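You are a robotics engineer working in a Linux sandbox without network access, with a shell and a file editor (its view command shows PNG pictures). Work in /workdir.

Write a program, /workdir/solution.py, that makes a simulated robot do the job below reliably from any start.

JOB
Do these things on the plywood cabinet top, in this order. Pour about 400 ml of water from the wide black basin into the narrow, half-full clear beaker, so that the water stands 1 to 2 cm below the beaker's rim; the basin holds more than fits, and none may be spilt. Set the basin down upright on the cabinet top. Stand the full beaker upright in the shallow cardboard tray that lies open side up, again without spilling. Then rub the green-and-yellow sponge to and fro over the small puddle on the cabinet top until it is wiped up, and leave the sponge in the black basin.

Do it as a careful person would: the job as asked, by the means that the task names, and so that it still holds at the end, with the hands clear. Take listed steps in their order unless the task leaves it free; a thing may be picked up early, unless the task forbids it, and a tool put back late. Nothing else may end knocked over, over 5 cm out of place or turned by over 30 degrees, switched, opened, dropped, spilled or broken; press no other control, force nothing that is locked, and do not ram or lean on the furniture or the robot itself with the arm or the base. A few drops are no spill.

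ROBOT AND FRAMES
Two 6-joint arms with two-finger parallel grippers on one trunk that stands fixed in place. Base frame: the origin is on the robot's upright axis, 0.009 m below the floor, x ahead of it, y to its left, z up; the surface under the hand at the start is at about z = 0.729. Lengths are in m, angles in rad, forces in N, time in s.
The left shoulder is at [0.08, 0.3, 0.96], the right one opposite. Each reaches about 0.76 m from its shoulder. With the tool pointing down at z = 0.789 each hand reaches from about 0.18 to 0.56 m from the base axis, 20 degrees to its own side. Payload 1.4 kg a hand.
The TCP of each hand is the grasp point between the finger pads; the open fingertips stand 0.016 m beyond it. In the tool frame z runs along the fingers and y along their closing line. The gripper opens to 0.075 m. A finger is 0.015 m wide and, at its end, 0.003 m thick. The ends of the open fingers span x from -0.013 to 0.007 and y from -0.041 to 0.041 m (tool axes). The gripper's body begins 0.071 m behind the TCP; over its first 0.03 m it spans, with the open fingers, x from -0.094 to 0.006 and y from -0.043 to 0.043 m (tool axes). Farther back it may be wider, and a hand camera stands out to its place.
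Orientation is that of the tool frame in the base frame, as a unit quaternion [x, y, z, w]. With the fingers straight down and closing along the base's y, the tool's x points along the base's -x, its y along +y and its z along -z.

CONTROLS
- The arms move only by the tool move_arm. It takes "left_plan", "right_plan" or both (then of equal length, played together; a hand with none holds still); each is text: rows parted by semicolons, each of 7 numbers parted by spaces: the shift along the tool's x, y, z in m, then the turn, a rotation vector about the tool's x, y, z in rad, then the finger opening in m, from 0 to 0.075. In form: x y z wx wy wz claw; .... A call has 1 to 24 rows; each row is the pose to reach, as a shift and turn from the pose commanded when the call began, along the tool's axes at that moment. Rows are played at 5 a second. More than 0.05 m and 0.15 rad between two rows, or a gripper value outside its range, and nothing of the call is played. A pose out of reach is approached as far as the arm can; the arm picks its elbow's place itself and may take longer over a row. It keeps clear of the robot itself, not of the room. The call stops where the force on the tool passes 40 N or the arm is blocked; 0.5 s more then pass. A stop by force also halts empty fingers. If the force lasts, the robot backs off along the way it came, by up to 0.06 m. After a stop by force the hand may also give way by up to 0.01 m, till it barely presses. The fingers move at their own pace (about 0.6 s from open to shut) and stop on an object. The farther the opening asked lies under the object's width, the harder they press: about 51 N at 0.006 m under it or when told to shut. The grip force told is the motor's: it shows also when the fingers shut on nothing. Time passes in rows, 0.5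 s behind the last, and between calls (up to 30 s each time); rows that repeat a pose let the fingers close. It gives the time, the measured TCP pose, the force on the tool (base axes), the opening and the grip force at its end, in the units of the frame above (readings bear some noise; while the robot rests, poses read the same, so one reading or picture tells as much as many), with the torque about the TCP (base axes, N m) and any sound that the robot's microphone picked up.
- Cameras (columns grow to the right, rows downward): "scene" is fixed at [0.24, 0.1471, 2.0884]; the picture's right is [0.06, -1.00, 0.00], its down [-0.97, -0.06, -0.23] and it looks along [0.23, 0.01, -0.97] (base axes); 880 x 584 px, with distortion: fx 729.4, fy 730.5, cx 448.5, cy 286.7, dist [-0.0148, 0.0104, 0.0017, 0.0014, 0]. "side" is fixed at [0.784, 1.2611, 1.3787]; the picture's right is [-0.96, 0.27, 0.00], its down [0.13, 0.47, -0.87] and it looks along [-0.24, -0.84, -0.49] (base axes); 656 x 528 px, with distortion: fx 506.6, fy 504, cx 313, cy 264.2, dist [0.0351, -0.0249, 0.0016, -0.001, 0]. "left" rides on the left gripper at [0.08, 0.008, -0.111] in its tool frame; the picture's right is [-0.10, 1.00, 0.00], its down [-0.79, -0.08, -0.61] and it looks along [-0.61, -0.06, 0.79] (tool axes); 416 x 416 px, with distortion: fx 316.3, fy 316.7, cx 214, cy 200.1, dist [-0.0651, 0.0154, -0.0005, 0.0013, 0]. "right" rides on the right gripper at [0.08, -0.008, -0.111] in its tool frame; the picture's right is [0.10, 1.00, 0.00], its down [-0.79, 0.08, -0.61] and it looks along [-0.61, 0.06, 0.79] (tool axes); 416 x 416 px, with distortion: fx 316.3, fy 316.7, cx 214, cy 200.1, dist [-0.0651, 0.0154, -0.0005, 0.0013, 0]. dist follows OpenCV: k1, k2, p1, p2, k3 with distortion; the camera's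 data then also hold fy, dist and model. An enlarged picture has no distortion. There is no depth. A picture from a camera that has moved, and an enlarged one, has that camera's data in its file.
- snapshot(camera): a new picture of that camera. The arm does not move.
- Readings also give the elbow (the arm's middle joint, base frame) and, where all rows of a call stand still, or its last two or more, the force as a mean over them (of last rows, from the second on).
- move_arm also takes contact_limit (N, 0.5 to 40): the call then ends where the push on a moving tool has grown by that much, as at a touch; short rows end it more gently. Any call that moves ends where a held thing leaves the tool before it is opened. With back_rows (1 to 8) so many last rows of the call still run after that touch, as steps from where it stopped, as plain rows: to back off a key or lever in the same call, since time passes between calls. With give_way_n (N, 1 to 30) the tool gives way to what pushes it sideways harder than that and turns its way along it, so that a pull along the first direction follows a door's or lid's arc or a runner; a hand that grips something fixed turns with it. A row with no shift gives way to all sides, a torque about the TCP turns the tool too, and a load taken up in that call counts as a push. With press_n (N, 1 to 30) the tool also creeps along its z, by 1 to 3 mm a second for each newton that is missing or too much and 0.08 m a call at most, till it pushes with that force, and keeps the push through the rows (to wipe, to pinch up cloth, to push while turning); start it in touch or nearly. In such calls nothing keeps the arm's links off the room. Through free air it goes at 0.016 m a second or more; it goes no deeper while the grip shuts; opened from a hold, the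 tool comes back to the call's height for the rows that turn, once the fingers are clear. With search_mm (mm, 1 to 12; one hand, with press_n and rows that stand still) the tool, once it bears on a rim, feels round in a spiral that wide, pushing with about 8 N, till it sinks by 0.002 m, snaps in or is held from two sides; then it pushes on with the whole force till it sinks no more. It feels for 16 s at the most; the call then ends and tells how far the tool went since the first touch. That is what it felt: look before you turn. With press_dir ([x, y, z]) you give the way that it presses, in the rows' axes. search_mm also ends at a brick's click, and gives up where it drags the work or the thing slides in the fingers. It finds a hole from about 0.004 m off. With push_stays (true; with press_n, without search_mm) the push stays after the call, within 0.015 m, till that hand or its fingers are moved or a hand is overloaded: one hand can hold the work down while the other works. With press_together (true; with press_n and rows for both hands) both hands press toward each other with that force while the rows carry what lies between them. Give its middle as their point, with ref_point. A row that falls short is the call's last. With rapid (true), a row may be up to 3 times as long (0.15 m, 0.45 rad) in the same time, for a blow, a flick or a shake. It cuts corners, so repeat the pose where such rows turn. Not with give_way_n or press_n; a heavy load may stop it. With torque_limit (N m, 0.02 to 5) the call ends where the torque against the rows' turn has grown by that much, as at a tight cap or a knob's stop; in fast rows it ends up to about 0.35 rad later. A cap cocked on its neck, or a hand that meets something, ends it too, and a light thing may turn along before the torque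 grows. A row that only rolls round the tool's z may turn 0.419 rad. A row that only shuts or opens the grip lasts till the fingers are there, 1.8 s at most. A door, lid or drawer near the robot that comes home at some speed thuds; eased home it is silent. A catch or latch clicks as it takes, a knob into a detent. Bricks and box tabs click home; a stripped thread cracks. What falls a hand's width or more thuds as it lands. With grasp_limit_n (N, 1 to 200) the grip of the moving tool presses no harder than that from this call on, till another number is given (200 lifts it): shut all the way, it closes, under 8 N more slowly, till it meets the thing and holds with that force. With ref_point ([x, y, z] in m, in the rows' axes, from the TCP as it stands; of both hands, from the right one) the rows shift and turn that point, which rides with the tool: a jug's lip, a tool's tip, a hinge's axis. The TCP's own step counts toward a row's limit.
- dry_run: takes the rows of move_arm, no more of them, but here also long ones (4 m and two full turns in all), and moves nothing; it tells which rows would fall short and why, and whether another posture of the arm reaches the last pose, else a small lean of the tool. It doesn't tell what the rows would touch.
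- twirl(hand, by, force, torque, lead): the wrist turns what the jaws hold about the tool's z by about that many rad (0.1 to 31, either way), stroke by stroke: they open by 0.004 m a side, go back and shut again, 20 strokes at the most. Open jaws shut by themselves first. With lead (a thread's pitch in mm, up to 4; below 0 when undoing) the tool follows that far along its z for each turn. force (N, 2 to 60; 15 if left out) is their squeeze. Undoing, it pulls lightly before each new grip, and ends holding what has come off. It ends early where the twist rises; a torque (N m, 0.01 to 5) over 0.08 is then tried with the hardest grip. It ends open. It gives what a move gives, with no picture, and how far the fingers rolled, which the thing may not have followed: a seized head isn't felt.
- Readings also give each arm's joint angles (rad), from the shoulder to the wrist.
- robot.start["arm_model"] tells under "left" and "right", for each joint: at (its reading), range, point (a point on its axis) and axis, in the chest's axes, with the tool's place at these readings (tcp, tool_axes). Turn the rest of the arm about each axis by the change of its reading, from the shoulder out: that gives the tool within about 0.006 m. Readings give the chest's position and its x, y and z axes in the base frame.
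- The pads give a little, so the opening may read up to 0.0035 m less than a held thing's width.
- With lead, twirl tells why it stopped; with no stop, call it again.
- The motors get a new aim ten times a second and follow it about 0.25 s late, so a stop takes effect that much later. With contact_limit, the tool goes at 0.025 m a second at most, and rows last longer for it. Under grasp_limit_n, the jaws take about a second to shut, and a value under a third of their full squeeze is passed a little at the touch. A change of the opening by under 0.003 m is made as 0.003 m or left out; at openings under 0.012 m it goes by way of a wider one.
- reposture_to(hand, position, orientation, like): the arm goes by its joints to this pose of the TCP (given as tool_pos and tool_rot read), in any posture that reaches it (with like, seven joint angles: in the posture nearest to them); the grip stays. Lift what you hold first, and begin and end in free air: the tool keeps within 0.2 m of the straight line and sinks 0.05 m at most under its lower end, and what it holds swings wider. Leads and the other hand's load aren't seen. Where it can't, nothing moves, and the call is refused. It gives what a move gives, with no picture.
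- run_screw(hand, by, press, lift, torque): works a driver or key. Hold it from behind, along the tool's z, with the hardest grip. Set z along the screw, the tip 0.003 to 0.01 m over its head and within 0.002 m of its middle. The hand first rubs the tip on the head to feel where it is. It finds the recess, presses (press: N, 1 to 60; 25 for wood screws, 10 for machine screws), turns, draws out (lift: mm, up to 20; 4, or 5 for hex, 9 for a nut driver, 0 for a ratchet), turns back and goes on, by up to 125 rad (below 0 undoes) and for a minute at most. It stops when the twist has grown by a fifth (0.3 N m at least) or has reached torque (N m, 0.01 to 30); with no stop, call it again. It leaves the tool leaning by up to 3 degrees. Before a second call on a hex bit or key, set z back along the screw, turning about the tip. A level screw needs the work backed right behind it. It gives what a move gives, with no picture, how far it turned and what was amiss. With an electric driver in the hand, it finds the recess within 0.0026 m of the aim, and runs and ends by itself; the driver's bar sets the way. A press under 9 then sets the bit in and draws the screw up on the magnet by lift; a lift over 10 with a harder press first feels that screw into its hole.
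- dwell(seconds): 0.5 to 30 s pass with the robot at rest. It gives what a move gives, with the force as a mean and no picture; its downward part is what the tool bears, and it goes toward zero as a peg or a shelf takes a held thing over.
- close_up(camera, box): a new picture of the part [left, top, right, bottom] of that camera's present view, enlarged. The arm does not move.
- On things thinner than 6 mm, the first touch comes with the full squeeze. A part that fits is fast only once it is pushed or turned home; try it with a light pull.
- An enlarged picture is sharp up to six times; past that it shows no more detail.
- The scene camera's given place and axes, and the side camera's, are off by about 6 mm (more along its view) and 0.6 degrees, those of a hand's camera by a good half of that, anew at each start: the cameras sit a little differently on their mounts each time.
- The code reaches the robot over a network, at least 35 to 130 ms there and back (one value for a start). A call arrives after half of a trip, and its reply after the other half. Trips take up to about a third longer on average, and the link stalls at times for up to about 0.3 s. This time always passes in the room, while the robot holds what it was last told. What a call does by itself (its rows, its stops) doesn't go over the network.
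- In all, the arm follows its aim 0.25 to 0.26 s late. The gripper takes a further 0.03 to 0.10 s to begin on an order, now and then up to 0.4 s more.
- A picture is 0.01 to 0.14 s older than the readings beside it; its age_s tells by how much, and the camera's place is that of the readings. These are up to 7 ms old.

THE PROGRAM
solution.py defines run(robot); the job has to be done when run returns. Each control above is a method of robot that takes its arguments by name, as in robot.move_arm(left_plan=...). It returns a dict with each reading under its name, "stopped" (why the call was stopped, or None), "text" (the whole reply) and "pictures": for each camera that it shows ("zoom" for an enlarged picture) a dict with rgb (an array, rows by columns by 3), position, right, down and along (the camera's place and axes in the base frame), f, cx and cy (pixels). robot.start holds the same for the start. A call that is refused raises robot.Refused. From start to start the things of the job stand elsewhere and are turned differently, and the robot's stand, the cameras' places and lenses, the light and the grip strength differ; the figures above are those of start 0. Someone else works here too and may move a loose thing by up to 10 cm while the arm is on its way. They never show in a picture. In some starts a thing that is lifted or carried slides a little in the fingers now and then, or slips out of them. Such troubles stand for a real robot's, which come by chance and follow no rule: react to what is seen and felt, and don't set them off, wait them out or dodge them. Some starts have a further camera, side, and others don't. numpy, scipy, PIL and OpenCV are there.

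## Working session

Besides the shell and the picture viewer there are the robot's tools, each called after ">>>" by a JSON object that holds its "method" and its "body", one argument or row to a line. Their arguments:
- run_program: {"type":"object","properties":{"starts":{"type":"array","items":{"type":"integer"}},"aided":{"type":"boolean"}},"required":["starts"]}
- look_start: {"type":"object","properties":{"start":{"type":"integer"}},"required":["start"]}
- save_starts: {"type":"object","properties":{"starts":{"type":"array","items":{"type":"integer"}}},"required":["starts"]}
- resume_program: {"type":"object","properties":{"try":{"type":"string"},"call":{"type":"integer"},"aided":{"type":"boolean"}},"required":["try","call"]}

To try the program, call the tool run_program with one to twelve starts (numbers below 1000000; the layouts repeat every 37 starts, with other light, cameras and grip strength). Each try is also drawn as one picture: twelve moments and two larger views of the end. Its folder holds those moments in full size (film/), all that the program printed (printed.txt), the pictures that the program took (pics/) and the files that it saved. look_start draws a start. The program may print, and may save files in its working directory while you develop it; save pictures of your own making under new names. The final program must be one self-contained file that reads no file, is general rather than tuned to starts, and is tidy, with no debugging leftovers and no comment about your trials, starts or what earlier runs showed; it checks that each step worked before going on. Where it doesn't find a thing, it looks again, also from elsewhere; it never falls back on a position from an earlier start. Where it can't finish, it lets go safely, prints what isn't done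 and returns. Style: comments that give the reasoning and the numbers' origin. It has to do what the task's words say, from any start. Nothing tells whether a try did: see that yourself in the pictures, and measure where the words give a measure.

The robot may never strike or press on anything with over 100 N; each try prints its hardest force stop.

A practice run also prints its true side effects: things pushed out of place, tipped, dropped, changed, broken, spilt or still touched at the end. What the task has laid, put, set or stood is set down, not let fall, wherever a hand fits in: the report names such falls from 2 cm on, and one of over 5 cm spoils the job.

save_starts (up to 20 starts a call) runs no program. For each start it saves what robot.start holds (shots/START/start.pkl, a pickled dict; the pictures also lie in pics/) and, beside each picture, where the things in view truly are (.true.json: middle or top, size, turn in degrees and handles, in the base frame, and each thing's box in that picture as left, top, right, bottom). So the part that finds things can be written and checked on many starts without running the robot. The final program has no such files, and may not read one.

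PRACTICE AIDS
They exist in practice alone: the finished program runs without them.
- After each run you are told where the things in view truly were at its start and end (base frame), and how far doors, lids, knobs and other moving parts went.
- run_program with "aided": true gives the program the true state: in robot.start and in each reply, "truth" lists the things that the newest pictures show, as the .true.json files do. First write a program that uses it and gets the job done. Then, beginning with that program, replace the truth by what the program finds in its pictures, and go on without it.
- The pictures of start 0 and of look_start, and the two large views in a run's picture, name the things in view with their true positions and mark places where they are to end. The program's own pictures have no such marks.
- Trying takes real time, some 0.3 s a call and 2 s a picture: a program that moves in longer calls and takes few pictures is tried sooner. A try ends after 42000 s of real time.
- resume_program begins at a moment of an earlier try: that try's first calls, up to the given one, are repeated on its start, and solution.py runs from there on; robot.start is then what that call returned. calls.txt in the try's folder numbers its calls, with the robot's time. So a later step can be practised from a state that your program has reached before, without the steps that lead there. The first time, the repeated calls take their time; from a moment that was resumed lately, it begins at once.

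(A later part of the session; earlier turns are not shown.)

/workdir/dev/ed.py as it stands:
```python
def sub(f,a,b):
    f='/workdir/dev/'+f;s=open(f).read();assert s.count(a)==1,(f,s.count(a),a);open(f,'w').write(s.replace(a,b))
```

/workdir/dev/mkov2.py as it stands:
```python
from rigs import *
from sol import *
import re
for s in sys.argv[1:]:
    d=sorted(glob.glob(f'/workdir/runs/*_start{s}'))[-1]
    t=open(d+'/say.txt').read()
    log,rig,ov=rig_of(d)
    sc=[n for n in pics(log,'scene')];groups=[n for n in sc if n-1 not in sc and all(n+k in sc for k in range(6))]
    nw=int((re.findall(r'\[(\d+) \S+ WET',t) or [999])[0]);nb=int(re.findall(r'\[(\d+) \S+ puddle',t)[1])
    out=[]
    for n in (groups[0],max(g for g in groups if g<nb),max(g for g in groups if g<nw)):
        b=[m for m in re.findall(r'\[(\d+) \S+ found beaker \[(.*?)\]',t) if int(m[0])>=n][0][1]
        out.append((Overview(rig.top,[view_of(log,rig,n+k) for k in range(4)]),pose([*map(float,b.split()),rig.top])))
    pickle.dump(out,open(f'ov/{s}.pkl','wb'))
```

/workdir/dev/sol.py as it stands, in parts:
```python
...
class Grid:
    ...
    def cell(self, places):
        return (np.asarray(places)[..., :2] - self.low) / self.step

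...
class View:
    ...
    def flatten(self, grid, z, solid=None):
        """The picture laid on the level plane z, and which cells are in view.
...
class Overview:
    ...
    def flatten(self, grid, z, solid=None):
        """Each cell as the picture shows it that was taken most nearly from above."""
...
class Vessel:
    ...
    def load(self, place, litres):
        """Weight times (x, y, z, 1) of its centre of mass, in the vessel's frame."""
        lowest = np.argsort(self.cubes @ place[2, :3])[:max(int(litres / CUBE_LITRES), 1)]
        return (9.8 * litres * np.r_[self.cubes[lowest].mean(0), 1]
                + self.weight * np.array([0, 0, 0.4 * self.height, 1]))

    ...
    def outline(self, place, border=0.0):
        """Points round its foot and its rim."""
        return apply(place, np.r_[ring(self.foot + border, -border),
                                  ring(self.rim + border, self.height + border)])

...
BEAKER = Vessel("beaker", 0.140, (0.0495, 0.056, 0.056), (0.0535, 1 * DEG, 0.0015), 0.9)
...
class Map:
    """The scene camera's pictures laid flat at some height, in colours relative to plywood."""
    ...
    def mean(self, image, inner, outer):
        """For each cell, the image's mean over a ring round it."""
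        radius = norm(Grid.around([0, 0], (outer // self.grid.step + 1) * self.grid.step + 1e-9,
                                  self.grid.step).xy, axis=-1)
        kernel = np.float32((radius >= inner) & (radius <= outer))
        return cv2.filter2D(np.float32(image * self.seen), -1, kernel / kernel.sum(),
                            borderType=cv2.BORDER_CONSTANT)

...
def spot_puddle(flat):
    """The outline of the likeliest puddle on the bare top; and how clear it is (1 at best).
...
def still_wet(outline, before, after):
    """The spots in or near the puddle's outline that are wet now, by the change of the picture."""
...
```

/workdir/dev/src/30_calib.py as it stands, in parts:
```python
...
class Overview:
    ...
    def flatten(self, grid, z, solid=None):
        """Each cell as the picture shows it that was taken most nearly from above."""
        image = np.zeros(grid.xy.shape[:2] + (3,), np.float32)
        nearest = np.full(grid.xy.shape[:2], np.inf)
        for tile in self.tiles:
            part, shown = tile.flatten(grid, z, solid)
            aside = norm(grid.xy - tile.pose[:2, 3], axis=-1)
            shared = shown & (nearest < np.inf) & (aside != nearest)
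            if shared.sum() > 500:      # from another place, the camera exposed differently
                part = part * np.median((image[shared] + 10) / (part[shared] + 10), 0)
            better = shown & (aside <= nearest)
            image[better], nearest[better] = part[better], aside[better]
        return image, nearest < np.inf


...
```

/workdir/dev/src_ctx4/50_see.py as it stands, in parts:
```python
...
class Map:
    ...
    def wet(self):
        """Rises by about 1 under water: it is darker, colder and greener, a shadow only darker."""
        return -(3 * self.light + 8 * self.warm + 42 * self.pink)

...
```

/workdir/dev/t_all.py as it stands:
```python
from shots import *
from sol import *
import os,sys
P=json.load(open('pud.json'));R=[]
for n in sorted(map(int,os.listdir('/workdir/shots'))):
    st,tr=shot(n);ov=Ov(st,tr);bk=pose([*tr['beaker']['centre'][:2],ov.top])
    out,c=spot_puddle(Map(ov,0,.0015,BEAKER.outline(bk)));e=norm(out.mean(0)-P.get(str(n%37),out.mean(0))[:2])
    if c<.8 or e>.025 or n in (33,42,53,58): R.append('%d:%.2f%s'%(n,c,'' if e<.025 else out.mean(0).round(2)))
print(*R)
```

View /tmp/v.png

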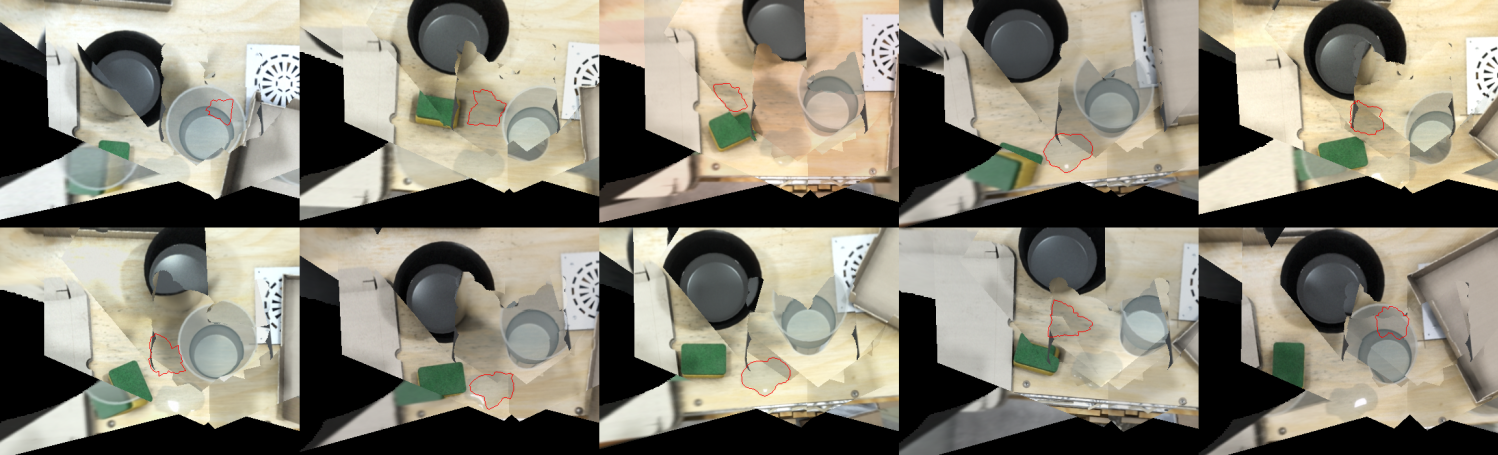

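```bash
cd /workdir/dev; python3 - <<'E'
from ed import sub
sub('src/30_calib.py','''            shared = shown & (nearest < np.inf) & (aside != nearest)
            if shared.sum() > 500:      # from another place, the camera exposed differently
                part = part * np.median((image[shared] + 10) / (part[shared] + 10), 0)
''','')
E
./mk.sh; python3 t_all.py; cat src/10_geometry.py src/20_arm.py
```

```text
30:0.77 32:0.66[0.39 0.15] 33:0.90 42:1.00 53:0.97 58:0.88 69:0.59[0.39 0.14] 73:0.79
"""Fill the beaker from the basin, stand it in the tray, wipe up the puddle, stow the sponge.

The arms and cameras are first calibrated on the grain of the plywood. The left hand then pinches
the basin's wall and pours in measured dips, while the right hand's camera reads the water line.
The right hand carries the beaker, and the left wipes till the puddle no longer shows.

Poses are 4 x 4 matrices in the base frame; lengths are in m, angles in rad, volumes in litres.
"""
import itertools
import operator

import cv2
import numpy as np
from scipy import ndimage
from scipy.optimize import least_squares
from scipy.spatial.transform import Rotation

UP = np.array([0.0, 0.0, 1.0])
HALF_TURN = np.diag([-1.0, -1.0, 1.0, 1.0])
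DEG = np.pi / 180
inv = np.linalg.inv
norm = np.linalg.norm
RATING = operator.itemgetter(0)


class Trouble(Exception):
    """A step can't be finished; the text says why."""


# ------------------------------------------------------------------ geometry

def turn(vector):
    return cv2.Rodrigues(np.asarray(vector, float))[0]


def turn_vector(R):
    return Rotation.from_matrix(R).as_rotvec()


def rx(angle):
    return turn([angle, 0, 0])


def ry(angle):
    return turn([0, angle, 0])


def rz(angle):
    return turn([0, 0, angle])


def pose(position=(0, 0, 0), R=np.eye(3)):
    T = np.eye(4)
    T[:3, :3], T[:3, 3] = R, position
    return T


def small_pose(six):
    return pose(six[3:6], turn(six[:3]))


def apply(T, points):
    return np.asarray(points, float) @ T[:3, :3].T + T[:3, 3]


def raised(T, height):
    return pose(UP * height) @ T


def blend(A, B, share):
    R = A[:3, :3] @ turn(share * turn_vector(A[:3, :3].T @ B[:3, :3]))
    return pose(A[:3, 3] + share * (B[:3, 3] - A[:3, 3]), R)


def apart(A, B):
    """Distance and angle between two poses."""
    return norm(B[:3, 3] - A[:3, 3]), norm(turn_vector(A[:3, :3].T @ B[:3, :3]))


def heading(angle):
    return np.stack([np.cos(angle), np.sin(angle), np.zeros_like(angle, float)], -1)


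def ring(radius, height=0.0, count=36):
    return radius * heading(np.arange(count) * 2 * np.pi / count) + height * UP


def blur(image, sigma):
    return cv2.GaussianBlur(np.asarray(image, np.float32), (0, 0), sigma)


def disc(radius):
    size = 2 * int(round(radius)) + 1
    return cv2.getStructuringElement(cv2.MORPH_ELLIPSE, (size, size))


class Grid:
    """A level raster: rows run along the base's x, columns along its y."""

    def __init__(self, low, high, step):
        self.low, self.step = np.asarray(low, float)[:2], step
        axes = [np.arange(low[k], high[k], step) for k in (0, 1)]
        self.xy = np.stack(np.meshgrid(*axes, indexing="ij"), -1)

    @classmethod
    def around(cls, middle, reach, step):
        return cls(np.asarray(middle) - reach, np.asarray(middle) + reach, step)

    def at_height(self, z):
        return np.dstack([self.xy, np.full(self.xy.shape[:2], z)])

    def place(self, cells):
        return self.low + self.step * np.asarray(cells)

    def cell(self, places):
        return (np.asarray(places)[..., :2] - self.low) / self.step

    def value(self, image, places):
        cells = np.moveaxis(self.cell(places), -1, 0)
        return ndimage.map_coordinates(np.asarray(image, float), cells, order=1)


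class View:
    """A picture freed of its lens distortion, with the camera's pose."""

    def __init__(self, picture):
        self.K = np.array([[picture["f"], 0, picture["cx"]],
                           [0, picture.get("fy", picture["f"]), picture["cy"]], [0, 0, 1.0]])
        self.rgb = np.ascontiguousarray(picture["rgb"])
        if picture.get("dist") is not None:
            self.rgb = cv2.undistort(self.rgb, self.K, np.asarray(picture["dist"], float))
        axes = np.array([picture["right"], picture["down"], picture["along"]], float).T
        self.told = pose(picture["position"], Rotation.from_matrix(axes).as_matrix())
        self.pose = self.told
        self.balls = np.zeros((0, 4))       # the arms at that moment

    def project(self, points):
        local = apply(inv(self.pose), points)
        return (local @ self.K.T)[..., :2] / np.maximum(local[..., 2:], 1e-3)

    def rays(self, pixels):
        """Directions in the camera's own axes."""
        pixels = np.asarray(pixels, float)
        return np.concatenate([pixels, np.ones_like(pixels[..., :1])], -1) @ inv(self.K).T

    def shows(self, pixels):
        return ((pixels >= 1) & (pixels <= np.array(self.rgb.shape[1::-1]) - 2)).all(-1)

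    def scale(self, point):
        """Pixels to the metre at that point's distance."""
        return self.K[0, 0] / max(apply(inv(self.pose), point)[2], 0.05)

    def sample(self, pixels, smooth=0.0):
        image = blur(self.rgb, smooth) if smooth > 0.4 else self.rgb.astype(np.float32)
        pixels = np.clip(pixels, -1e4, 1e4).astype(np.float32)
        return cv2.remap(image, pixels, None, cv2.INTER_LINEAR, borderMode=cv2.BORDER_REPLICATE)

    def flatten(self, grid, z, solid=None):
        """The picture laid on the level plane z, and which cells are in view.

        Those behind the arms are not, nor those behind a solid given by its corners.
        """
        points = grid.at_height(z)
        pixels = self.project(points)
        smooth = 0.4 * grid.step * self.K[0, 0] / norm(points.mean((0, 1)) - self.pose[:3, 3])
        clear = np.ones(self.rgb.shape[:2], np.uint8)
        depths = apply(inv(self.pose), self.balls[:, :3])[:, 2]
        for ball in self.balls[depths > 2 * self.balls[:, 3]]:
            cv2.circle(clear, np.int32(self.project(ball[:3])).tolist(),
                       int(1.25 * ball[3] * self.scale(ball[:3])), 0, -1)
        if solid is not None and (apply(inv(self.pose), solid)[:, 2] > 0.02).all():
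            cv2.fillConvexPoly(clear, cv2.convexHull(np.int32(self.project(solid))), 0)
        clear = cv2.remap(clear, np.float32(np.clip(pixels, -9, 1e4)), None, cv2.INTER_NEAREST)
        return self.sample(pixels, smooth), self.shows(pixels) & (clear > 0)


def hit_level(camera, rays, z):
    """Where rays, given in a camera's axes, meet the level plane z."""
    way = rays @ camera[:3, :3].T
    return camera[:3, 3] + way * (z - camera[2, 3]) / way[..., 2:]


def hidden(eye, points, balls):
    """Which of the points lie behind one of the balls (x, y, z, radius), seen from the eye."""
    balls = balls[norm(balls[:, :3] - eye, axis=1) > 1.5 * balls[:, 3]]     # not its own housing
    to_point, to_ball = points - eye, balls[:, :3] - eye
    share = np.clip(to_point @ to_ball.T / (to_point ** 2).sum(1)[:, None], 0, 1)
    return (norm(share[..., None] * to_point[:, None] - to_ball, axis=-1) < balls[:, 3]).any(1)


# ---------------------------------------------------------------------- arms

# Link lengths and joint ranges are those of robot.start["arm_model"], with all six joints
# counted the same way round on both arms.
SHOULDER = np.array([0.06, 0.3, 0.96])
LINKS = ([0, 0, 0.264], [-0.06, 0, 0.245], [0, 0, 0.074])
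WRIST_TO_TCP = np.array([0.044, 0, 0.1663])
JOINT_LOW = np.array([-2.58, -1.536, 0.035, -1.536, -1.536, -2.059])
JOINT_HIGH = np.array([2.58, 2.059, 3.054, 1.536, 1.536, 2.059])
STRAIGHT_ELBOW = np.arctan2(0.06, 0.245)
FINGERS_DOWN = np.diag([-1.0, 1.0, -1.0])
WIDE_OPEN = 0.075
# N m per rad: a known load's torque over the angle by which each joint trails its command.
STIFFNESS = np.array([80.0, 80.0, 80.0, 10.0, 10.0, 10.0])
# Friction, as the angle by which each joint stops short; on the low side, so as not to overshoot.
FRICTION = np.array([0.15, 0.6, 0.3, 0.3, 0.35, 0.25]) * DEG
# It grows with the load: a weight reads heavier going up, and lighter going down, by this share.
GEAR_LOSS = 0.12
# Balls (x, y, z, radius in the tool frame) that cover a shut finger, and those that cover the
# gripper's body, the wrist and the camera on its stalk.
FINGER_BALLS = np.array([[-0.002, 0.002, 0.010, 0.007], [-0.005, 0.004, -0.008, 0.011],
                         [-0.016, 0.005, -0.030, 0.020], [-0.016, 0.008, -0.060, 0.023],
                         [-0.060, 0.005, -0.060, 0.022]])
BODY_BALLS = np.array([[x, side * y, -0.092, 0.027] for side in (1, -1)
                       for x, y in ((-0.017, 0.04), (-0.072, 0.025))]
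                      + [[-0.044, 0, -0.125, 0.035], [-0.044, 0, -0.166, 0.04],
                         [0.02, 0, -0.118, 0.012], [0.05, 0, -0.118, 0.012],
                         [0.085, 0, -0.117, 0.022]])


def tool_axes(azimuth, pitch=0.0, lean=0.0, roll=0.0):
    """Fingers down, then pitched toward the azimuth, leant to its left and rolled."""
    return rz(azimuth) @ rx(lean) @ ry(-pitch) @ FINGERS_DOWN @ rz(roll)


class Arm:
    """One arm. All poses are true ones: the calibrated joint offsets are handled in here."""

    def __init__(self, rig, side):
        self.rig, self.side = rig, side
        self.sign = 1 if side == "left" else -1
        self.shoulder = SHOULDER * [1, self.sign, 1]
        self.offsets = np.zeros(6)      # true minus read joint angles
        self.shift = np.zeros(3)        # true minus read place of the whole arm
        self.way = np.zeros(6)          # which way each joint last went, from -1 to 1
        self.bias = np.zeros(6)         # commanded on top, against what the model leaves out
        self.load = np.zeros(4)         # what it carries: weight times (x, y, z, 1), tool frame
        self.command = self.told()
        self.aim = self.told()
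        self.home = self.joints(self.told())
        self.claw = WIDE_OPEN
        self.mount = inv(self.told()) @ View(rig.robot.start["pictures"][side]).told

    def read(self, name):
        return np.asarray(self.rig.reply[f"{self.side}_{name}"], float)

    def told(self):
        axes = Rotation.from_quat(self.read("tool_rot")).as_matrix()
        return pose(self.read("tool_pos") + self.shift, axes)

    def now(self):
        return self.forward(self.joints(self.told()) + self.offsets)

    def bearing(self, point):
        return np.arctan2(point[1] - self.shoulder[1], point[0] - self.shoulder[0])

    def chain(self, q):
        """The tool's pose, and a point on and the direction of each joint's axis."""
        R = rz(q[0])
        points, axes = [self.shoulder, self.shoulder + R @ [0.02, 0, 0]], [UP] + 3 * [R[:, 1]]
        for angle, link in zip(q[1:4], LINKS):
            R = R @ ry(angle)
            points.append(points[-1] + R @ link)
        axes.append(R[:, 0])
        R = R @ rx(q[4]) @ rz(q[5])
        T = pose(points[-1] + R @ WRIST_TO_TCP, R)
        return T, np.array(points + points[-1:]), np.array(axes + [R[:, 2]])

    def forward(self, q):
        return self.chain(q)[0]

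    def joints(self, T):
        """Inverse kinematics, elbow up; out of reach the elbow comes out straight."""
        wrist = T[:3, 3] - T[:3, :3] @ WRIST_TO_TCP - self.shoulder
        swing = np.arctan2(wrist[1], wrist[0])
        M = rz(-swing) @ T[:3, :3]
        pitch = np.arctan2(M[0, 2], M[2, 2]) % (2 * np.pi)
        out = np.hypot(*wrist[:2]) - 0.02 - LINKS[2][2] * np.sin(pitch)
        up = wrist[2] - LINKS[2][2] * np.cos(pitch)
        a, b = norm(LINKS[0]), norm(LINKS[1])
        bend = np.arccos(np.clip((out ** 2 + up ** 2 - a * a - b * b) / (2 * a * b), -1, 1))
        lift = np.arctan2(out, up) - np.arctan2(b * np.sin(bend), a + b * np.cos(bend))
        elbow = bend + STRAIGHT_ELBOW
        return np.array([swing, lift, elbow, pitch - lift - elbow,
                         -np.arcsin(np.clip(M[1, 2], -1, 1)), np.arctan2(M[1, 0], M[1, 1])])

    def margin(self, *poses):
        """Radians left to the nearest joint limit or, counted half, to a straight elbow."""
        q = np.array([self.joints(T) for T in poses])
        read = q - self.offsets
        return min((read - JOINT_LOW).min(), (JOINT_HIGH - read).min(),
                   (q[:, 2].min() - STRAIGHT_ELBOW) / 2)

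    def balls(self, *poses):
        """Hand and arm in these poses as balls (x, y, z, radius), to check clearances."""
        finger = FINGER_BALLS + [0, self.claw / 2, 0, 0]
        hand, found = np.r_[finger, finger * [1, -1, 1, 1], BODY_BALLS], []
        for T in poses:
            _, points, axes = self.chain(self.joints(T))
            links = np.r_[np.linspace(points[1], points[2], 4),
                          np.linspace(points[2], points[3], 5), [points[4] - 0.05 * axes[4]]]
            found += [np.c_[apply(T, hand[:, :3]), hand[:, 3]],
                      np.c_[links, np.full(len(links), 0.045)]]
        return np.concatenate(found)

    def steer(self, change):
        """Friction turns round within about half a degree of travel."""
        self.way = np.clip(self.way + change / 0.005, -1, 1)

    def order(self):
        """The pose to command so that the soft arm, with its load, comes to rest at its aim."""
        q = self.joints(self.aim)
        _, points, axes = self.chain(q)
        torque = (axes * np.cross((self.aim @ self.load)[:3] - self.load[3] * points, UP)).sum(1)
        sag = torque / STIFFNESS
        friction = self.way * (FRICTION + GEAR_LOSS * np.abs(sag))
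        return self.forward(q - self.offsets + self.bias + sag + friction)

    def play(self, path, load=None):
        """One row for each pose. Returns why the arm stopped early, or None.

        The load changes evenly to the one given, or is given row by row.
        """
        if np.ndim(load) < 2:
            load = np.linspace(self.load, self.load if load is None else load, len(path) + 1)[1:]
        goals = [self.command]
        for T, self.load in zip(path, load):
            self.steer(self.joints(T) - self.joints(self.aim))
            self.aim = T
            last, goal = goals[-1], self.order()
            rows = int(max(np.array(apart(last, goal)) / [0.049, 0.148])) + 1     # a row's limits
            goals += [blend(last, goal, (row + 1) / rows) for row in range(rows)]
        for first in range(1, len(goals), 24):
            part = goals[first:first + 24]
            steps = [inv(self.command) @ T for T in part]
            plan = "; ".join(" ".join(f"{v:.5f}" for v in
                                      [*S[:3, 3], *turn_vector(S[:3, :3]), self.claw])
                             for S in steps)
            reply = self.rig.call("move_arm", **{f"{self.side}_plan": plan})
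            self.command = part[-1]
            if reply["stopped"] or any("out of reach" in name for name in reply):
                self.command = self.told()
                self.relax()
                return reply["stopped"] or "out of reach"
        return None

    def relax(self):
        """From the next row on, aim for where the hand is, so that it presses on nothing."""
        self.aim, self.way, self.bias = self.now(), np.zeros(6), np.zeros(6)

    def move(self, *goals, step=0.04, spin=0.12, ease=False):
        """Straight lines, at `step` m and `spin` rad a row; `ease` starts and stops softly."""
        path, start = [], self.aim
        for goal in goals:
            distance, angle = apart(start, goal)
            rows = int(max(distance / step, angle / spin) * (np.pi / 2 if ease else 1)) + 1
            shares = np.arange(1, rows + 1) / rows
            if ease:
                shares = (1 - np.cos(np.pi * shares)) / 2
            path += [blend(start, goal, share) for share in shares]
            start = goal
        return self.play(path)

    def travel(self, goal):
        """Through free air by the joints, which can't run into a limit on the way."""
        a, b, path = self.joints(self.aim), self.joints(goal), []
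        floor = min(self.aim[2, 3], goal[2, 3])
        for share in np.linspace(0, 1, int(np.abs(b - a).max() / 0.35) + 2)[1:]:
            q = a + share * (b - a)
            tcp = self.forward(q)[:3, 3]
            q[1] -= max(floor - tcp[2], 0) / norm((tcp - self.shoulder)[:2])     # never dip
            path.append(self.forward(q))
        return self.move(*path)

    def tucked(self, azimuth):
        place = self.shoulder + 0.28 * heading(azimuth) + 0.04 * UP
        return pose(place, tool_axes(azimuth, 25 * DEG))

    def reach_out(self, goal):
        """Swing round drawn in, then stretch, so as not to sweep over the tall things aside."""
        stop = self.travel(self.tucked(self.joints(goal)[0])) or self.travel(goal)
        if stop:
            raise Trouble(f"the {self.side} arm was stopped: {stop}")

    def park(self):
        """Draw in and swing out to the side, where the arm hides nothing from the scene camera."""
        goal = self.tucked(50 * DEG * self.sign)
        if apart(self.aim, goal)[0] > 0.03:
            self.travel(self.tucked(self.joints(self.aim)[0]))
            self.travel(goal)

    def settle(self, rounds=2, gain=0.6):
        """Take out what the soft joints lag behind the aim."""
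        for _ in range(rounds):
            lag = self.joints(self.aim) - self.joints(self.now())
            self.bias += np.clip(gain * lag, -0.03, 0.03)
            self.steer(lag)
            self.play([self.aim])

    def grip(self, opening):
        self.claw = opening
        self.play([self.aim] * 2)


class Rig:
    """The robot with its cameras."""

    def __init__(self, robot):
        self.robot, self.reply = robot, robot.start
        self.left, self.right = Arm(self, "left"), Arm(self, "right")
        self.arms = {"left": self.left, "right": self.right}
        self.wide = {name: View(robot.start["pictures"][name]) for name in ("scene", *self.arms)}
        self.scene_pose = self.wide["scene"].told
        self.top = 0.72     # height of the cabinet top: the task's rough figure, till calibrated

    def call(self, control, **arguments):
        reply = getattr(self.robot, control)(**arguments)
        if "left_tool_pos" in reply:
            self.reply = reply
        return reply

    def park(self):
        for arm in self.arms.values():
            arm.park()

    def camera_pose(self, name):
        arm = self.arms.get(name)
        return arm.now() @ arm.mount if arm else self.scene_pose

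    def box_round(self, name, points):
        wide = self.wide[name]
        wide.pose = self.camera_pose(name)
        pixels, size = wide.project(points), np.array(wide.rgb.shape[1::-1])
        low = np.clip(pixels.min(0), 0, size - 40)
        return np.r_[low, np.clip(pixels.max(0), low + 40, size)]

    def look(self, name, points=None, box=None):
        """A new picture, enlarged round the points or the box if one is given."""
        if points is not None:
            box = self.box_round(name, points)
        if box is None:
            view = View(self.call("snapshot", camera=name)["pictures"][name])
        else:
            reply = self.call("close_up", camera=name, box=[int(v) for v in box])
            view = View(reply["pictures"]["zoom"])
        view.pose = self.camera_pose(name)
        view.balls = np.concatenate([arm.balls(arm.now()) for arm in self.arms.values()])
        return view
```

>>> {"method": "run_program", "body": {
  "starts": [58],
  "aided": true
}}

```text
start 58: the program ran to its end; ended at 337 s after 250 calls; force stops 0; side effects: none; picture: runs/026_start58/film.png
truly, at the start (base frame, m): black plastic basin middle [0.577, 0.189, 0.771], turned 34.0 degrees; milky plastic beaker middle [0.459, 0.004, 0.787], turned -92.0 degrees; plywood cabinet top top [0.667, 0.257, 0.717], turned -92.0 degrees; hollow top [0.402, -0.226, 0.721], turned 167.0 degrees; sponge middle [0.396, 0.217, 0.734]; far end wall middle [0.368, -0.381, 0.737], turned to 89.2 degrees (shut 90.0, open 0.0); left side wall middle [0.469, 0.313, 0.728], turned to -8.5 degrees (shut 90.0, open 0.0); left side wall middle [0.47, 0.313, 0.723], turned to -0.0 degrees (shut 90.0, open 0.0); left side wall middle [0.468, 0.309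, 0.721], turned to -0.0 degrees (shut 90.0, open 0.0); upturned empty lid middle [0.402, -0.226, 0.719], turned 167.0 degrees; near left corner tab middle [0.302, 0.311, 0.728], turned to 0.0 degrees (shut 92.0, open 0.0); far left corner tab middle [0.468, -0.406, 0.737], turned to 89.2 degrees (shut 92.0, open 0.0); left side wall middle [0.516, -0.252, 0.738], turned to 82.4 degrees (shut 90.0, open 0.0); right side wall middle [0.289, -0.201, 0.736], turned to 82.4 degrees (shut 90.0, open 0.0); flat tray blank middle [0.466, 0.441, 0.725], turned 91.0 degrees; near end wall middle [0.296, 0.437, 0.728], turned to -8.5 degrees (shut 90.0, open 0.0)
truly, at the end (base frame, m): black plastic basin middle [0.584, 0.191, 0.771], turned 27.0 degrees; milky plastic beaker middle [0.447, -0.158, 0.791], turned -77.0 degrees; plywood cabinet top top [0.667, 0.257, 0.717], turned -92.0 degrees; hollow top [0.403, -0.226, 0.721], turned 167.0 degrees; sponge middle [0.587, 0.195, 0.738]; near right corner tab middle [0.296, 0.563, 0.728], turned to 0.0 degrees (shut 92.0, open 0.0); near end wall middle [0.296, 0.437, 0.728], turned to -8.5 degrees (shut 90.0, open 0.0); near right corner tab middle [0.295, 0.561, 0.723], turned to -0.0 degrees (shut 92.0, open 0.0); near end wall middle [0.296, 0.434, 0.723], turned to 0.0 degrees (shut 90.0, open 0.0); near right corner tab middle [0.295, 0.565, 0.718], turned to 0.0 degrees (shut 92.0, open 0.0); near end wall middle [0.297, 0.435, 0.721], turned to 0.0 degrees (shut 90.0, open 0.0); near end wall middle [0.294, 0.438, 0.718], turned to 0.0 degrees (shut 90.0, open 0.0); near left corner tab middle [0.293, 0.648, 0.738], turned to 0.0 degrees (shut 92.0, open 0.0); near left corner tab middle [0.284, 0.656, 0.732],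 turned to -0.0 degrees (shut 92.0, open 0.0); far end wall middle [0.368, -0.381, 0.737], turned to 89.2 degrees (shut 90.0, open 0.0); near left corner tab middle [0.302, 0.311, 0.728], turned to 0.0 degrees (shut 92.0, open 0.0)
truly, parts that move: far end wall turns from 90 (shut) to 0 (open) degrees: 89.2 at the start, -46 to 89.2 on the way, 89.2 at the end; left side wall turns from 90 (shut) to 0 (open) degrees: -8.5 at the start, -8.5 to -8.5 on the way, -8.5 at the end; left side wall turns from 90 (shut) to 0 (open) degrees: -0 at the start, -0 to -0 on the way, -0 at the end; left side wall turns from 90 (shut) to 0 (open) degrees: -0 at the start, -0 to -0 on the way, -0 at the end; near left corner tab turns from 92 (shut) to 0 (open) degrees: 0 at the start, 0 to 89.2 on the way, 89.2 at the end; far left corner tab turns from 92 (shut) to 0 (open) degrees: 89.2 at the start, -46 to 89.2 on the way, 89.2 at the end; left side wall turns from 90 (shut) to 0 (open) degrees: 82.4 at the start, 82.4 to 82.4 on the way, 82.4 at the end; right side wall turns from 90 (shut) to 0 (open) degrees: 82.4 at the start, -8.5 to 89.5 on the way, 89.5 at the end
Trouble in standing the beaker in the tray: the beaker has slipped out of the fingers.
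Not done: wiping up the last of the puddle.
```

```bash
cd /workdir/dev; python3 sum.py 026; cat src/40_vessel.py src/60_hold.py
```

```text
58 dips 255/149 163/138 123/125 L 125.3 123.8 best 0.78 1.05 0.98 0.98 1.1 1.0 1.0 1.0 0.54 down 6.8/4.1 0.6/3.8 wet 1.6875 3.195 4.0275 pud ('0.75', '0.74') STOPPED stopped in row 6 right h TROUBLE the beaker has slipped out of the fingers STOPPED stopped in row 2 left ha
# ------------------------------------------------------------------- vessels

class Vessel:
    """A round, thin-walled vessel. Its frame sits in the middle of its foot, z up its axis."""

    def __init__(self, name, height, radii, grasp, weight):
        self.name, self.height = name, height
        self.foot, neck, self.rim = radii       # outside: at the foot, atop the wall, of the rim
        self.grasp = grasp                      # see pinch()
        self.weight = weight                    # empty, in N
        self.slope = np.arctan2(neck - self.foot, height)
        # Its inside as cubes of 4 mm, to reckon volumes and centres of mass at any tilt.
        across = np.arange(-0.086, 0.09, 0.004)
        cubes = np.stack(np.meshgrid(across, across, np.arange(WALL + 0.002, height, 0.004)), -1)
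        self.cubes = cubes[norm(cubes[..., :2], axis=-1) < self.inner(cubes[..., 2])]
        # What stays below the lowest point of the rim, tilt by tilt.
        self.tilts = np.arange(0, 84, 2) * DEG
        ups = np.array([-np.sin(self.tilts), 0 * self.tilts, np.cos(self.tilts)])
        below = ([self.inner(height), 0, height] - self.cubes) @ ups
        self.kept = CUBE_LITRES * np.clip(below / 0.004 + 0.5, 0, 1).sum(0)

    def inner(self, height):
        return self.foot - WALL + height * np.tan(self.slope)

    def litres_at(self, level):
        return 1000 * np.pi * self.inner((level + WALL) / 2) ** 2 * (level - WALL)

    def litres_kept(self, tilt):
        return np.interp(tilt, self.tilts, self.kept)

    def brim_tilt(self, litres):
        """The tilt at which so much water reaches the lip."""
        return np.interp(-litres, -self.kept, self.tilts)

    def load(self, place, litres):
        """Weight times (x, y, z, 1) of its centre of mass, in the vessel's frame."""
        lowest = np.argsort(self.cubes @ place[2, :3])[:max(int(litres / CUBE_LITRES), 1)]
        return (9.8 * litres * np.r_[self.cubes[lowest].mean(0), 1]
                + self.weight * np.array([0, 0, 0.4 * self.height, 1]))

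    def gap(self, place, balls, hollow=False):
        """Least distance from these balls to the vessel, taken as solid, or to its wall alone."""
        local = apply(inv(place), balls[:, :3])
        radius = np.interp(local[:, 2], [0, self.height], [self.foot, self.rim])
        out = norm(local[:, :2], axis=1) - radius
        if hollow:
            out = np.abs(out + WALL) - WALL
        over = np.abs(local[:, 2] - self.height / 2) - self.height / 2
        distance = np.where((out > 0) & (over > 0), np.hypot(out, over), np.maximum(out, over))
        return (distance - balls[:, 3]).min()

    def outline(self, place, border=0.0):
        """Points round its foot and its rim."""
        return apply(place, np.r_[ring(self.foot + border, -border),
                                  ring(self.rim + border, self.height + border)])

    def contour(self, place, view):
        """The closed line on the vessel, in its own frame, that the view sees as its outline."""
        points = np.concatenate([ring(r, z, 72) for r, z in (
            (self.foot - 0.005, 0), (self.foot + 0.001, 0.008), (self.rim, self.height))])
        pixels = view.project(apply(place, points))
        hull = cv2.convexHull(np.float32(pixels), returnPoints=False).ravel()
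        hull = np.r_[hull, hull[0]]
        length = np.r_[0, np.cumsum(norm(np.diff(pixels[hull], axis=0), axis=1))]
        even = np.linspace(0, length[-1], 100, endpoint=False)
        return np.stack([np.interp(even, length, axis) for axis in points[hull].T], -1)

    def balls(self, place):
        return np.c_[self.outline(place), np.zeros(72)]

    def pinch(self, pitch, way):
        """The tool's pose in the vessel's frame when it pinches the wall on the side `way` of y.

        Both vessels are wider than the gripper opens. The fingers lie flat on the wall, pitched
        forward for reach, and go as deep as the gripper's body (0.071 m behind the TCP) lets
        them, since the water's weight levers them apart. `grasp` gives the wall's radius and lean
        3 cm under the rim, and how far the TCP lies ahead of the wall's apex: a thick rim meets
        the slanting fingers behind their pads, and a squeeze beside the apex spins the vessel.
        """
        depth = min(0.071 * np.cos(pitch) - 0.006 * np.sin(pitch) - 0.012, 0.032)
        radius, lean, ahead = self.grasp
        return (pose([ahead, way * radius, self.height - 0.03], rx(-way * lean))
                @ pose((0.03 - depth) * UP, ry(-pitch) @ FINGERS_DOWN))


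# Sizes are read off enlarged pictures of the two; the weights are those of so much plastic.
WALL = 0.003
CUBE_LITRES = 1000 * 0.004 ** 3
BASIN = Vessel("basin", 0.107, (0.0655, 0.0805, 0.086), (0.075, 12 * DEG, 0.008), 1.1)
BEAKER = Vessel("beaker", 0.140, (0.0495, 0.056, 0.056), (0.0535, 1 * DEG, 0.0015), 0.9)
TRAY_INSIDE, TRAY_OUTSIDE = np.array([0.212, 0.3]), np.array([0.24, 0.316])
TRAY_WALL, TRAY_FLOOR = 0.037, 0.004
SPONGE = np.array([0.09, 0.06, 0.032])


def room_in_tray(tray, beaker):
    """From the foot of a beaker at that place to the tray's nearest wall; negative outside."""
    return (TRAY_INSIDE / 2 - np.abs((inv(tray) @ beaker)[:2, 3])).min() - BEAKER.foot


# ------------------------------------------------------------------ carrying

PINCH_OPEN = 0.045


def clearance(balls, others):
    return (norm(balls[:, None, :3] - others[:, :3], axis=-1) - balls[:, 3:] - others[:, 3]).min()


def merit(margin, gap, enough=0.02):
    """Rates a plan by its joint margin and clearance, each up to plenty; below 0 it won't do."""
    margin, gap = min((margin - 0.03) / 0.25, 1), min(gap / enough, 1)
    return min(margin, gap) * 2 if min(margin, gap) < 0 else np.sqrt(margin * gap)


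def best_of(rated, what):
    score, plan = max(rated, key=RATING, default=(-1, None))
    DBG('best', locals())
    if score < 0:
        raise Trouble(f"there is no way to {what}")
    return plan


class Hold:
    """A vessel pinched by its wall. Its moves are given as places of the vessel."""

    def __init__(self, arm, vessel, place, grip, litres):
        self.arm, self.vessel, self.origin = arm, vessel, place
        self.grip, self.litres = grip, litres
        self.retreat = []       # places by which to get back over the origin

    def aim(self):
        return self.arm.aim @ inv(self.grip)

    def now(self):
        return self.arm.now() @ inv(self.grip)

    def firm(self):
        """A curved wall between the flat fingers reads as 3 to 10 mm, empty fingers as 0."""
        return 0.0012 < self.arm.read("opening") < 0.015

    def stands(self):
        """Relieved of the weight, the soft arm stays well above its aim."""
        return self.arm.now()[2, 3] - self.arm.aim[2, 3] > 0.016

    def check_grip(self):
        """After a slip the fingers may have caught the rim again; then it is put down on the spot.

        The narrow fingertips feel nothing of the beaker's curve, only its wall's thickness.
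        """
        if self.stands() or (self.vessel is BEAKER and self.arm.read("opening") < WALL + 0.0005):
            self.origin = raised(self.aim(), self.origin[2, 3] - self.aim()[2, 3])
            self.retreat = []
            raise Trouble(f"the {self.vessel.name} has slid down in the fingers")

    def play(self, places, litres=None):
        litres = [self.litres] * len(places) if litres is None else litres
        loads = [inv(self.grip) @ self.vessel.load(*state) for state in zip(places, litres)]
        stop = self.arm.play([place @ self.grip for place in places], load=loads)
        self.litres = litres[-1]
        if not self.firm():
            raise Trouble(f"the {self.vessel.name} has slipped out of the fingers")
        if stop:
            raise Trouble(f"the arm with the {self.vessel.name} was stopped: {stop}")

    def move(self, *goals):
        """Each leg starts and ends softly, at about 0.1 m/s^2: the water leans by half a degree."""
        for goal in goals:
            start = self.aim()
            sweep = norm(self.vessel.outline(goal) - self.vessel.outline(start), axis=1).max()
            rows = int(np.clip(5 * np.pi * np.sqrt(sweep / 0.2), 3, 24))
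            shares = (1 - np.cos(np.pi * np.arange(1, rows + 1) / rows)) / 2
            self.play([blend(start, goal, share) for share in shares])

    def shift_weight(self, place, load):
        """Between the top and the arm, over 1.6 s, so that the vessel neither swings nor drags."""
        start, goal = self.arm.aim, place @ self.grip
        self.arm.play([blend(start, goal, share) for share in np.linspace(0, 1, 9)[1:]], load=load)

    def lift(self, height):
        self.shift_weight(raised(self.origin, 0.004),
                          inv(self.grip) @ self.vessel.load(self.origin, self.litres))
        self.move(raised(self.origin, height))
        self.check_grip()

    def measure(self, eye):
        """See how the vessel really lies in the fingers. Returns how far its outline was off."""
        expected, tool = self.now(), self.arm.now()
        views = [self.arm.rig.look(name, self.vessel.outline(expected, 0.03))
                 for name in ("scene", eye.side)]
        place, support = fit_held(views, self.vessel, expected, self.grip[:3, 3])
        DBG('held', locals())
        if support < 0.3:
            return 0.0
        self.grip = inv(place) @ tool
        return norm(self.vessel.outline(place) - self.vessel.outline(expected), axis=1).max()

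    def go_to(self, place, eye):
        """Bring the vessel to a place, and correct by sight for any slide in the fingers."""
        self.move(place)
        for _ in range(3):
            slid = self.measure(eye)
            self.move(place)
            if slid < 0.006:
                break
        self.arm.settle(1)

    def back_off(self):
        while self.retreat:
            self.move(self.retreat[0])
            self.retreat.pop(0)

    def put_back(self):
        for _ in range(3):
            try:
                if self.firm():
                    self.back_off()
                    self.move(raised(self.origin, max(self.aim()[2, 3] - self.origin[2, 3], 0)))
                    self.set_down(self.origin)
                return
            except Trouble as trouble:
                print(f"Trouble in putting the {self.vessel.name} back: {trouble}.")

    def set_down(self, place):
        """Lower it till it stands, hand its weight over, and draw the fingers out upward."""
        arm, height = self.arm, self.aim()[2, 3] - place[2, 3]
        while height > -0.002 and not self.stands():        # sooner, if it has slid in the fingers
            height = max(height - 0.009, -0.002)
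            self.move(raised(place, height))
        height += arm.now()[2, 3] - arm.aim[2, 3]
        self.shift_weight(raised(place, max(height - 0.009, -0.003)), np.zeros(4))
        DBG('down', locals())
        arm.relax()
        arm.grip(0.014)
        arm.grip(PINCH_OPEN)
        arm.move(raised(arm.aim, 0.08), step=0.015, ease=True)


# ------------------------------------------------------------------- pouring

# Water that leaves the lip slowly clings to the outer wall and runs down past the beaker. So the
# basin is tipped briskly and back again, and the depth of each such dip sets the amount.
DIP_RATE, BACK_RATE, DIP_ROWS, SHY_OF_BRIM = 2.4 * DEG, 4 * DEG, 3, 8 * DEG
# Flow over a round lip grows with the square of the head, and so of the litres above the lip.
WEIR = 6.5


class Spout:
    """Places of the basin for pouring toward the azimuth `way` over the point `lip` of its rim."""

    def __init__(self, beaker, way, lip):
        self.beaker, self.way, self.lip = beaker, way, lip

    def beside(self):
        """Upright, a hand's width from the beaker."""
        return pose(self.beaker[:3, 3] - 0.19 * heading(self.way) + 0.09 * UP,
                    rz(self.way - self.lip))

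    def tilted(self, tilt, back=0.0):
        """The lip just short of the beaker's middle, since the stream shoots ahead of it.

        It is as low as leaves a centimetre between the basin's wall and the beaker's rim.
        """
        inside, lean = BEAKER.rim - 0.006, tilt + BASIN.slope
        over = min((inside * np.cos(lean) + 0.006) / np.sin(lean),
                   BASIN.height * np.cos(lean) + 0.014)
        return (pose(self.beaker[:3, 3], rz(self.way))
                @ pose([inside - BEAKER.rim - back, 0, BEAKER.height + over + back / 2], ry(tilt))
                @ pose([-BASIN.rim, 0, -BASIN.height], rz(-self.lip)))


def drain(litres, tilts):
    """The litres in the basin after each row of 0.2 s."""
    left = []
    for start, end in zip(tilts[:-1], tilts[1:]):
        for tilt in np.linspace(start, end, 11)[1:]:
            litres -= 0.02 * WEIR * max(litres - BASIN.litres_kept(tilt), 0) ** 2
        left.append(litres)
    return left


def plan_dip(litres, wanted, start):
    """The tilts, row by row from `start` on, that pour the wanted litres."""
    end = BASIN.brim_tilt(litres - wanted) - SHY_OF_BRIM
    for deepest in np.arange(end + SHY_OF_BRIM, 84 * DEG, 0.1 * DEG):
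        tilts = np.r_[np.linspace(start, deepest, int((deepest - start) / DIP_RATE) + 2),
                      [deepest] * (DIP_ROWS - 1),
                      np.linspace(deepest, end, int((deepest - end) / BACK_RATE) + 2)]
        if litres - drain(litres, tilts)[-1] >= wanted:
            return tilts
    raise Trouble("the basin holds too little water")
```

```bash
cd /workdir/dev; grep -E "puddle|WET|TROUBLE|STOPPED|DIP|held" ../runs/026_start58/say.txt | cut -c1-170; python3 mkov2.py 58 >/dev/null; cat > v_wet.py <<'E'
import pickle,sys,sol
from sol import *
sol.DBG=lambda *a:0
o=pickle.load(open(f'ov/{sys.argv[1]}.pkl','rb'))
out,c=spot_puddle(Map(o[0][0],0,.0015,BEAKER.outline(o[0][1])))
F=[Map(ov,0,.0015) for ov,b in o];wet=still_wet(out,F[1],F[2]);print(len(wet)*.0225,wet.mean(0))
i,j=np.int32(F[0].grid.cell(out.mean(0)));rows=[]
for (ov,b),flat in zip(o,F):
    im=np.uint8(ov.flatten(flat.grid,flat.z)[0])[...,::-1].copy()
    t=cv2.cvtColor(np.uint8(np.clip(200+900*flat.tone,0,255)),cv2.COLOR_GRAY2BGR)
    if flat is F[0]: cv2.polylines(t,[np.int32(flat.grid.cell(out)[:,::-1])],1,(0,0,255),1)
    if flat is F[2]:
        for a,b in np.int32(np.round(flat.grid.cell(wet))): t[a,b,2]=255
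    rows.append(np.vstack([x[i-65:i+65,j-80:j+80][::-1,::-1] for x in (im,t)]))
cv2.imwrite('/tmp/v.png',cv2.resize(np.hstack(rows),None,fx=2.5,fy=2.5,interpolation=cv2.INTER_CUBIC))
E
python3 v_wet.py 58
```

```text
[40 60s] puddle [([0.38, 0.1], 0.8), ([0.38, 0.12], 0.78)]
[62 97s] held 0.68 rot [1.5 2.5 0.3] shift [ 0.1  0.8 -2.3] lag [ 0.1  3.2 -1.1] o 0.0083 ('err', array([-0.7,  2.6, -1.2]), 'tilt', 23.4, 22)
[67 102s] held 0.57 rot [ 0.7 -0.6 -1. ] shift [-0.   1.3 -0.5] lag [3.5 1.4 2. ] o 0.0073 ('err', array([-0. ,  2.5, -1.6]), 'tilt', 28.6, 27)
[73 112s] DIP litres 0.724 wanted 0.255 poured 0.149 infer 93.5 tilts [27.1 48.9 36.4] 18
[76 113s] held 0.56 rot [-0.7 -1.1  0.3] shift [-0.   1.  -2.7] lag [-1.3  1.  -4.4] o 0.0073 ('err', array([-0.5,  2.3, -0.4]), 'tilt', 34.3, 33)
[82 122s] DIP litres 0.511 wanted 0.163 poured 0.138 infer 110.3 tilts [34.7 55.1 42. ] 17
[85 124s] held 0.57 rot [-0.9  0.2  0. ] shift [-0.  -0.3  0.3] lag [-0.4 -0.5 -2.2] o 0.0072 ('err', array([-0.8,  1.4, -0.5]), 'tilt', 40.8, 40)
[91 133s] DIP litres 0.358 wanted 0.123 poured 0.125 infer 125.3 tilts [41.5 62.3 48.4] 17
[97 143s] held 0.62 rot [-0.2 -1.6  1.2] shift [ 0.  -1.5  1.6] lag [-3.2 -0.6 -1.3] o 0.0039 ('err', array([-1.3,  3.1, -1.7]), 'tilt', 1.3, 3)
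[129 189s] STOPPED stopped in row 6 (right hand): the held thing left the tool; the commanded pose is now the measured one
[129 189s] TROUBLE the beaker has slipped out of the fingers
[181 241s] puddle [([0.47, 0.06], 0.75), ([0.45, 0.07], 0.74)]
[190 256s] STOPPED stopped in row 2 (left hand): the held thing left the tool; the commanded pose is now the measured one
[191 258s] best reach the puddle 1.0
[207 281s] WET cm2 1.6875 [0.3675 0.0897]
[207 281s] best reach the puddle 1.0
[221 299s] WET cm2 3.195 [0.3674 0.0899]
[221 299s] best reach the puddle 1.0
[235 317s] WET cm2 4.0275 [0.3616 0.087 ]
1.7999999999999998 [0.3673 0.09  ]
```

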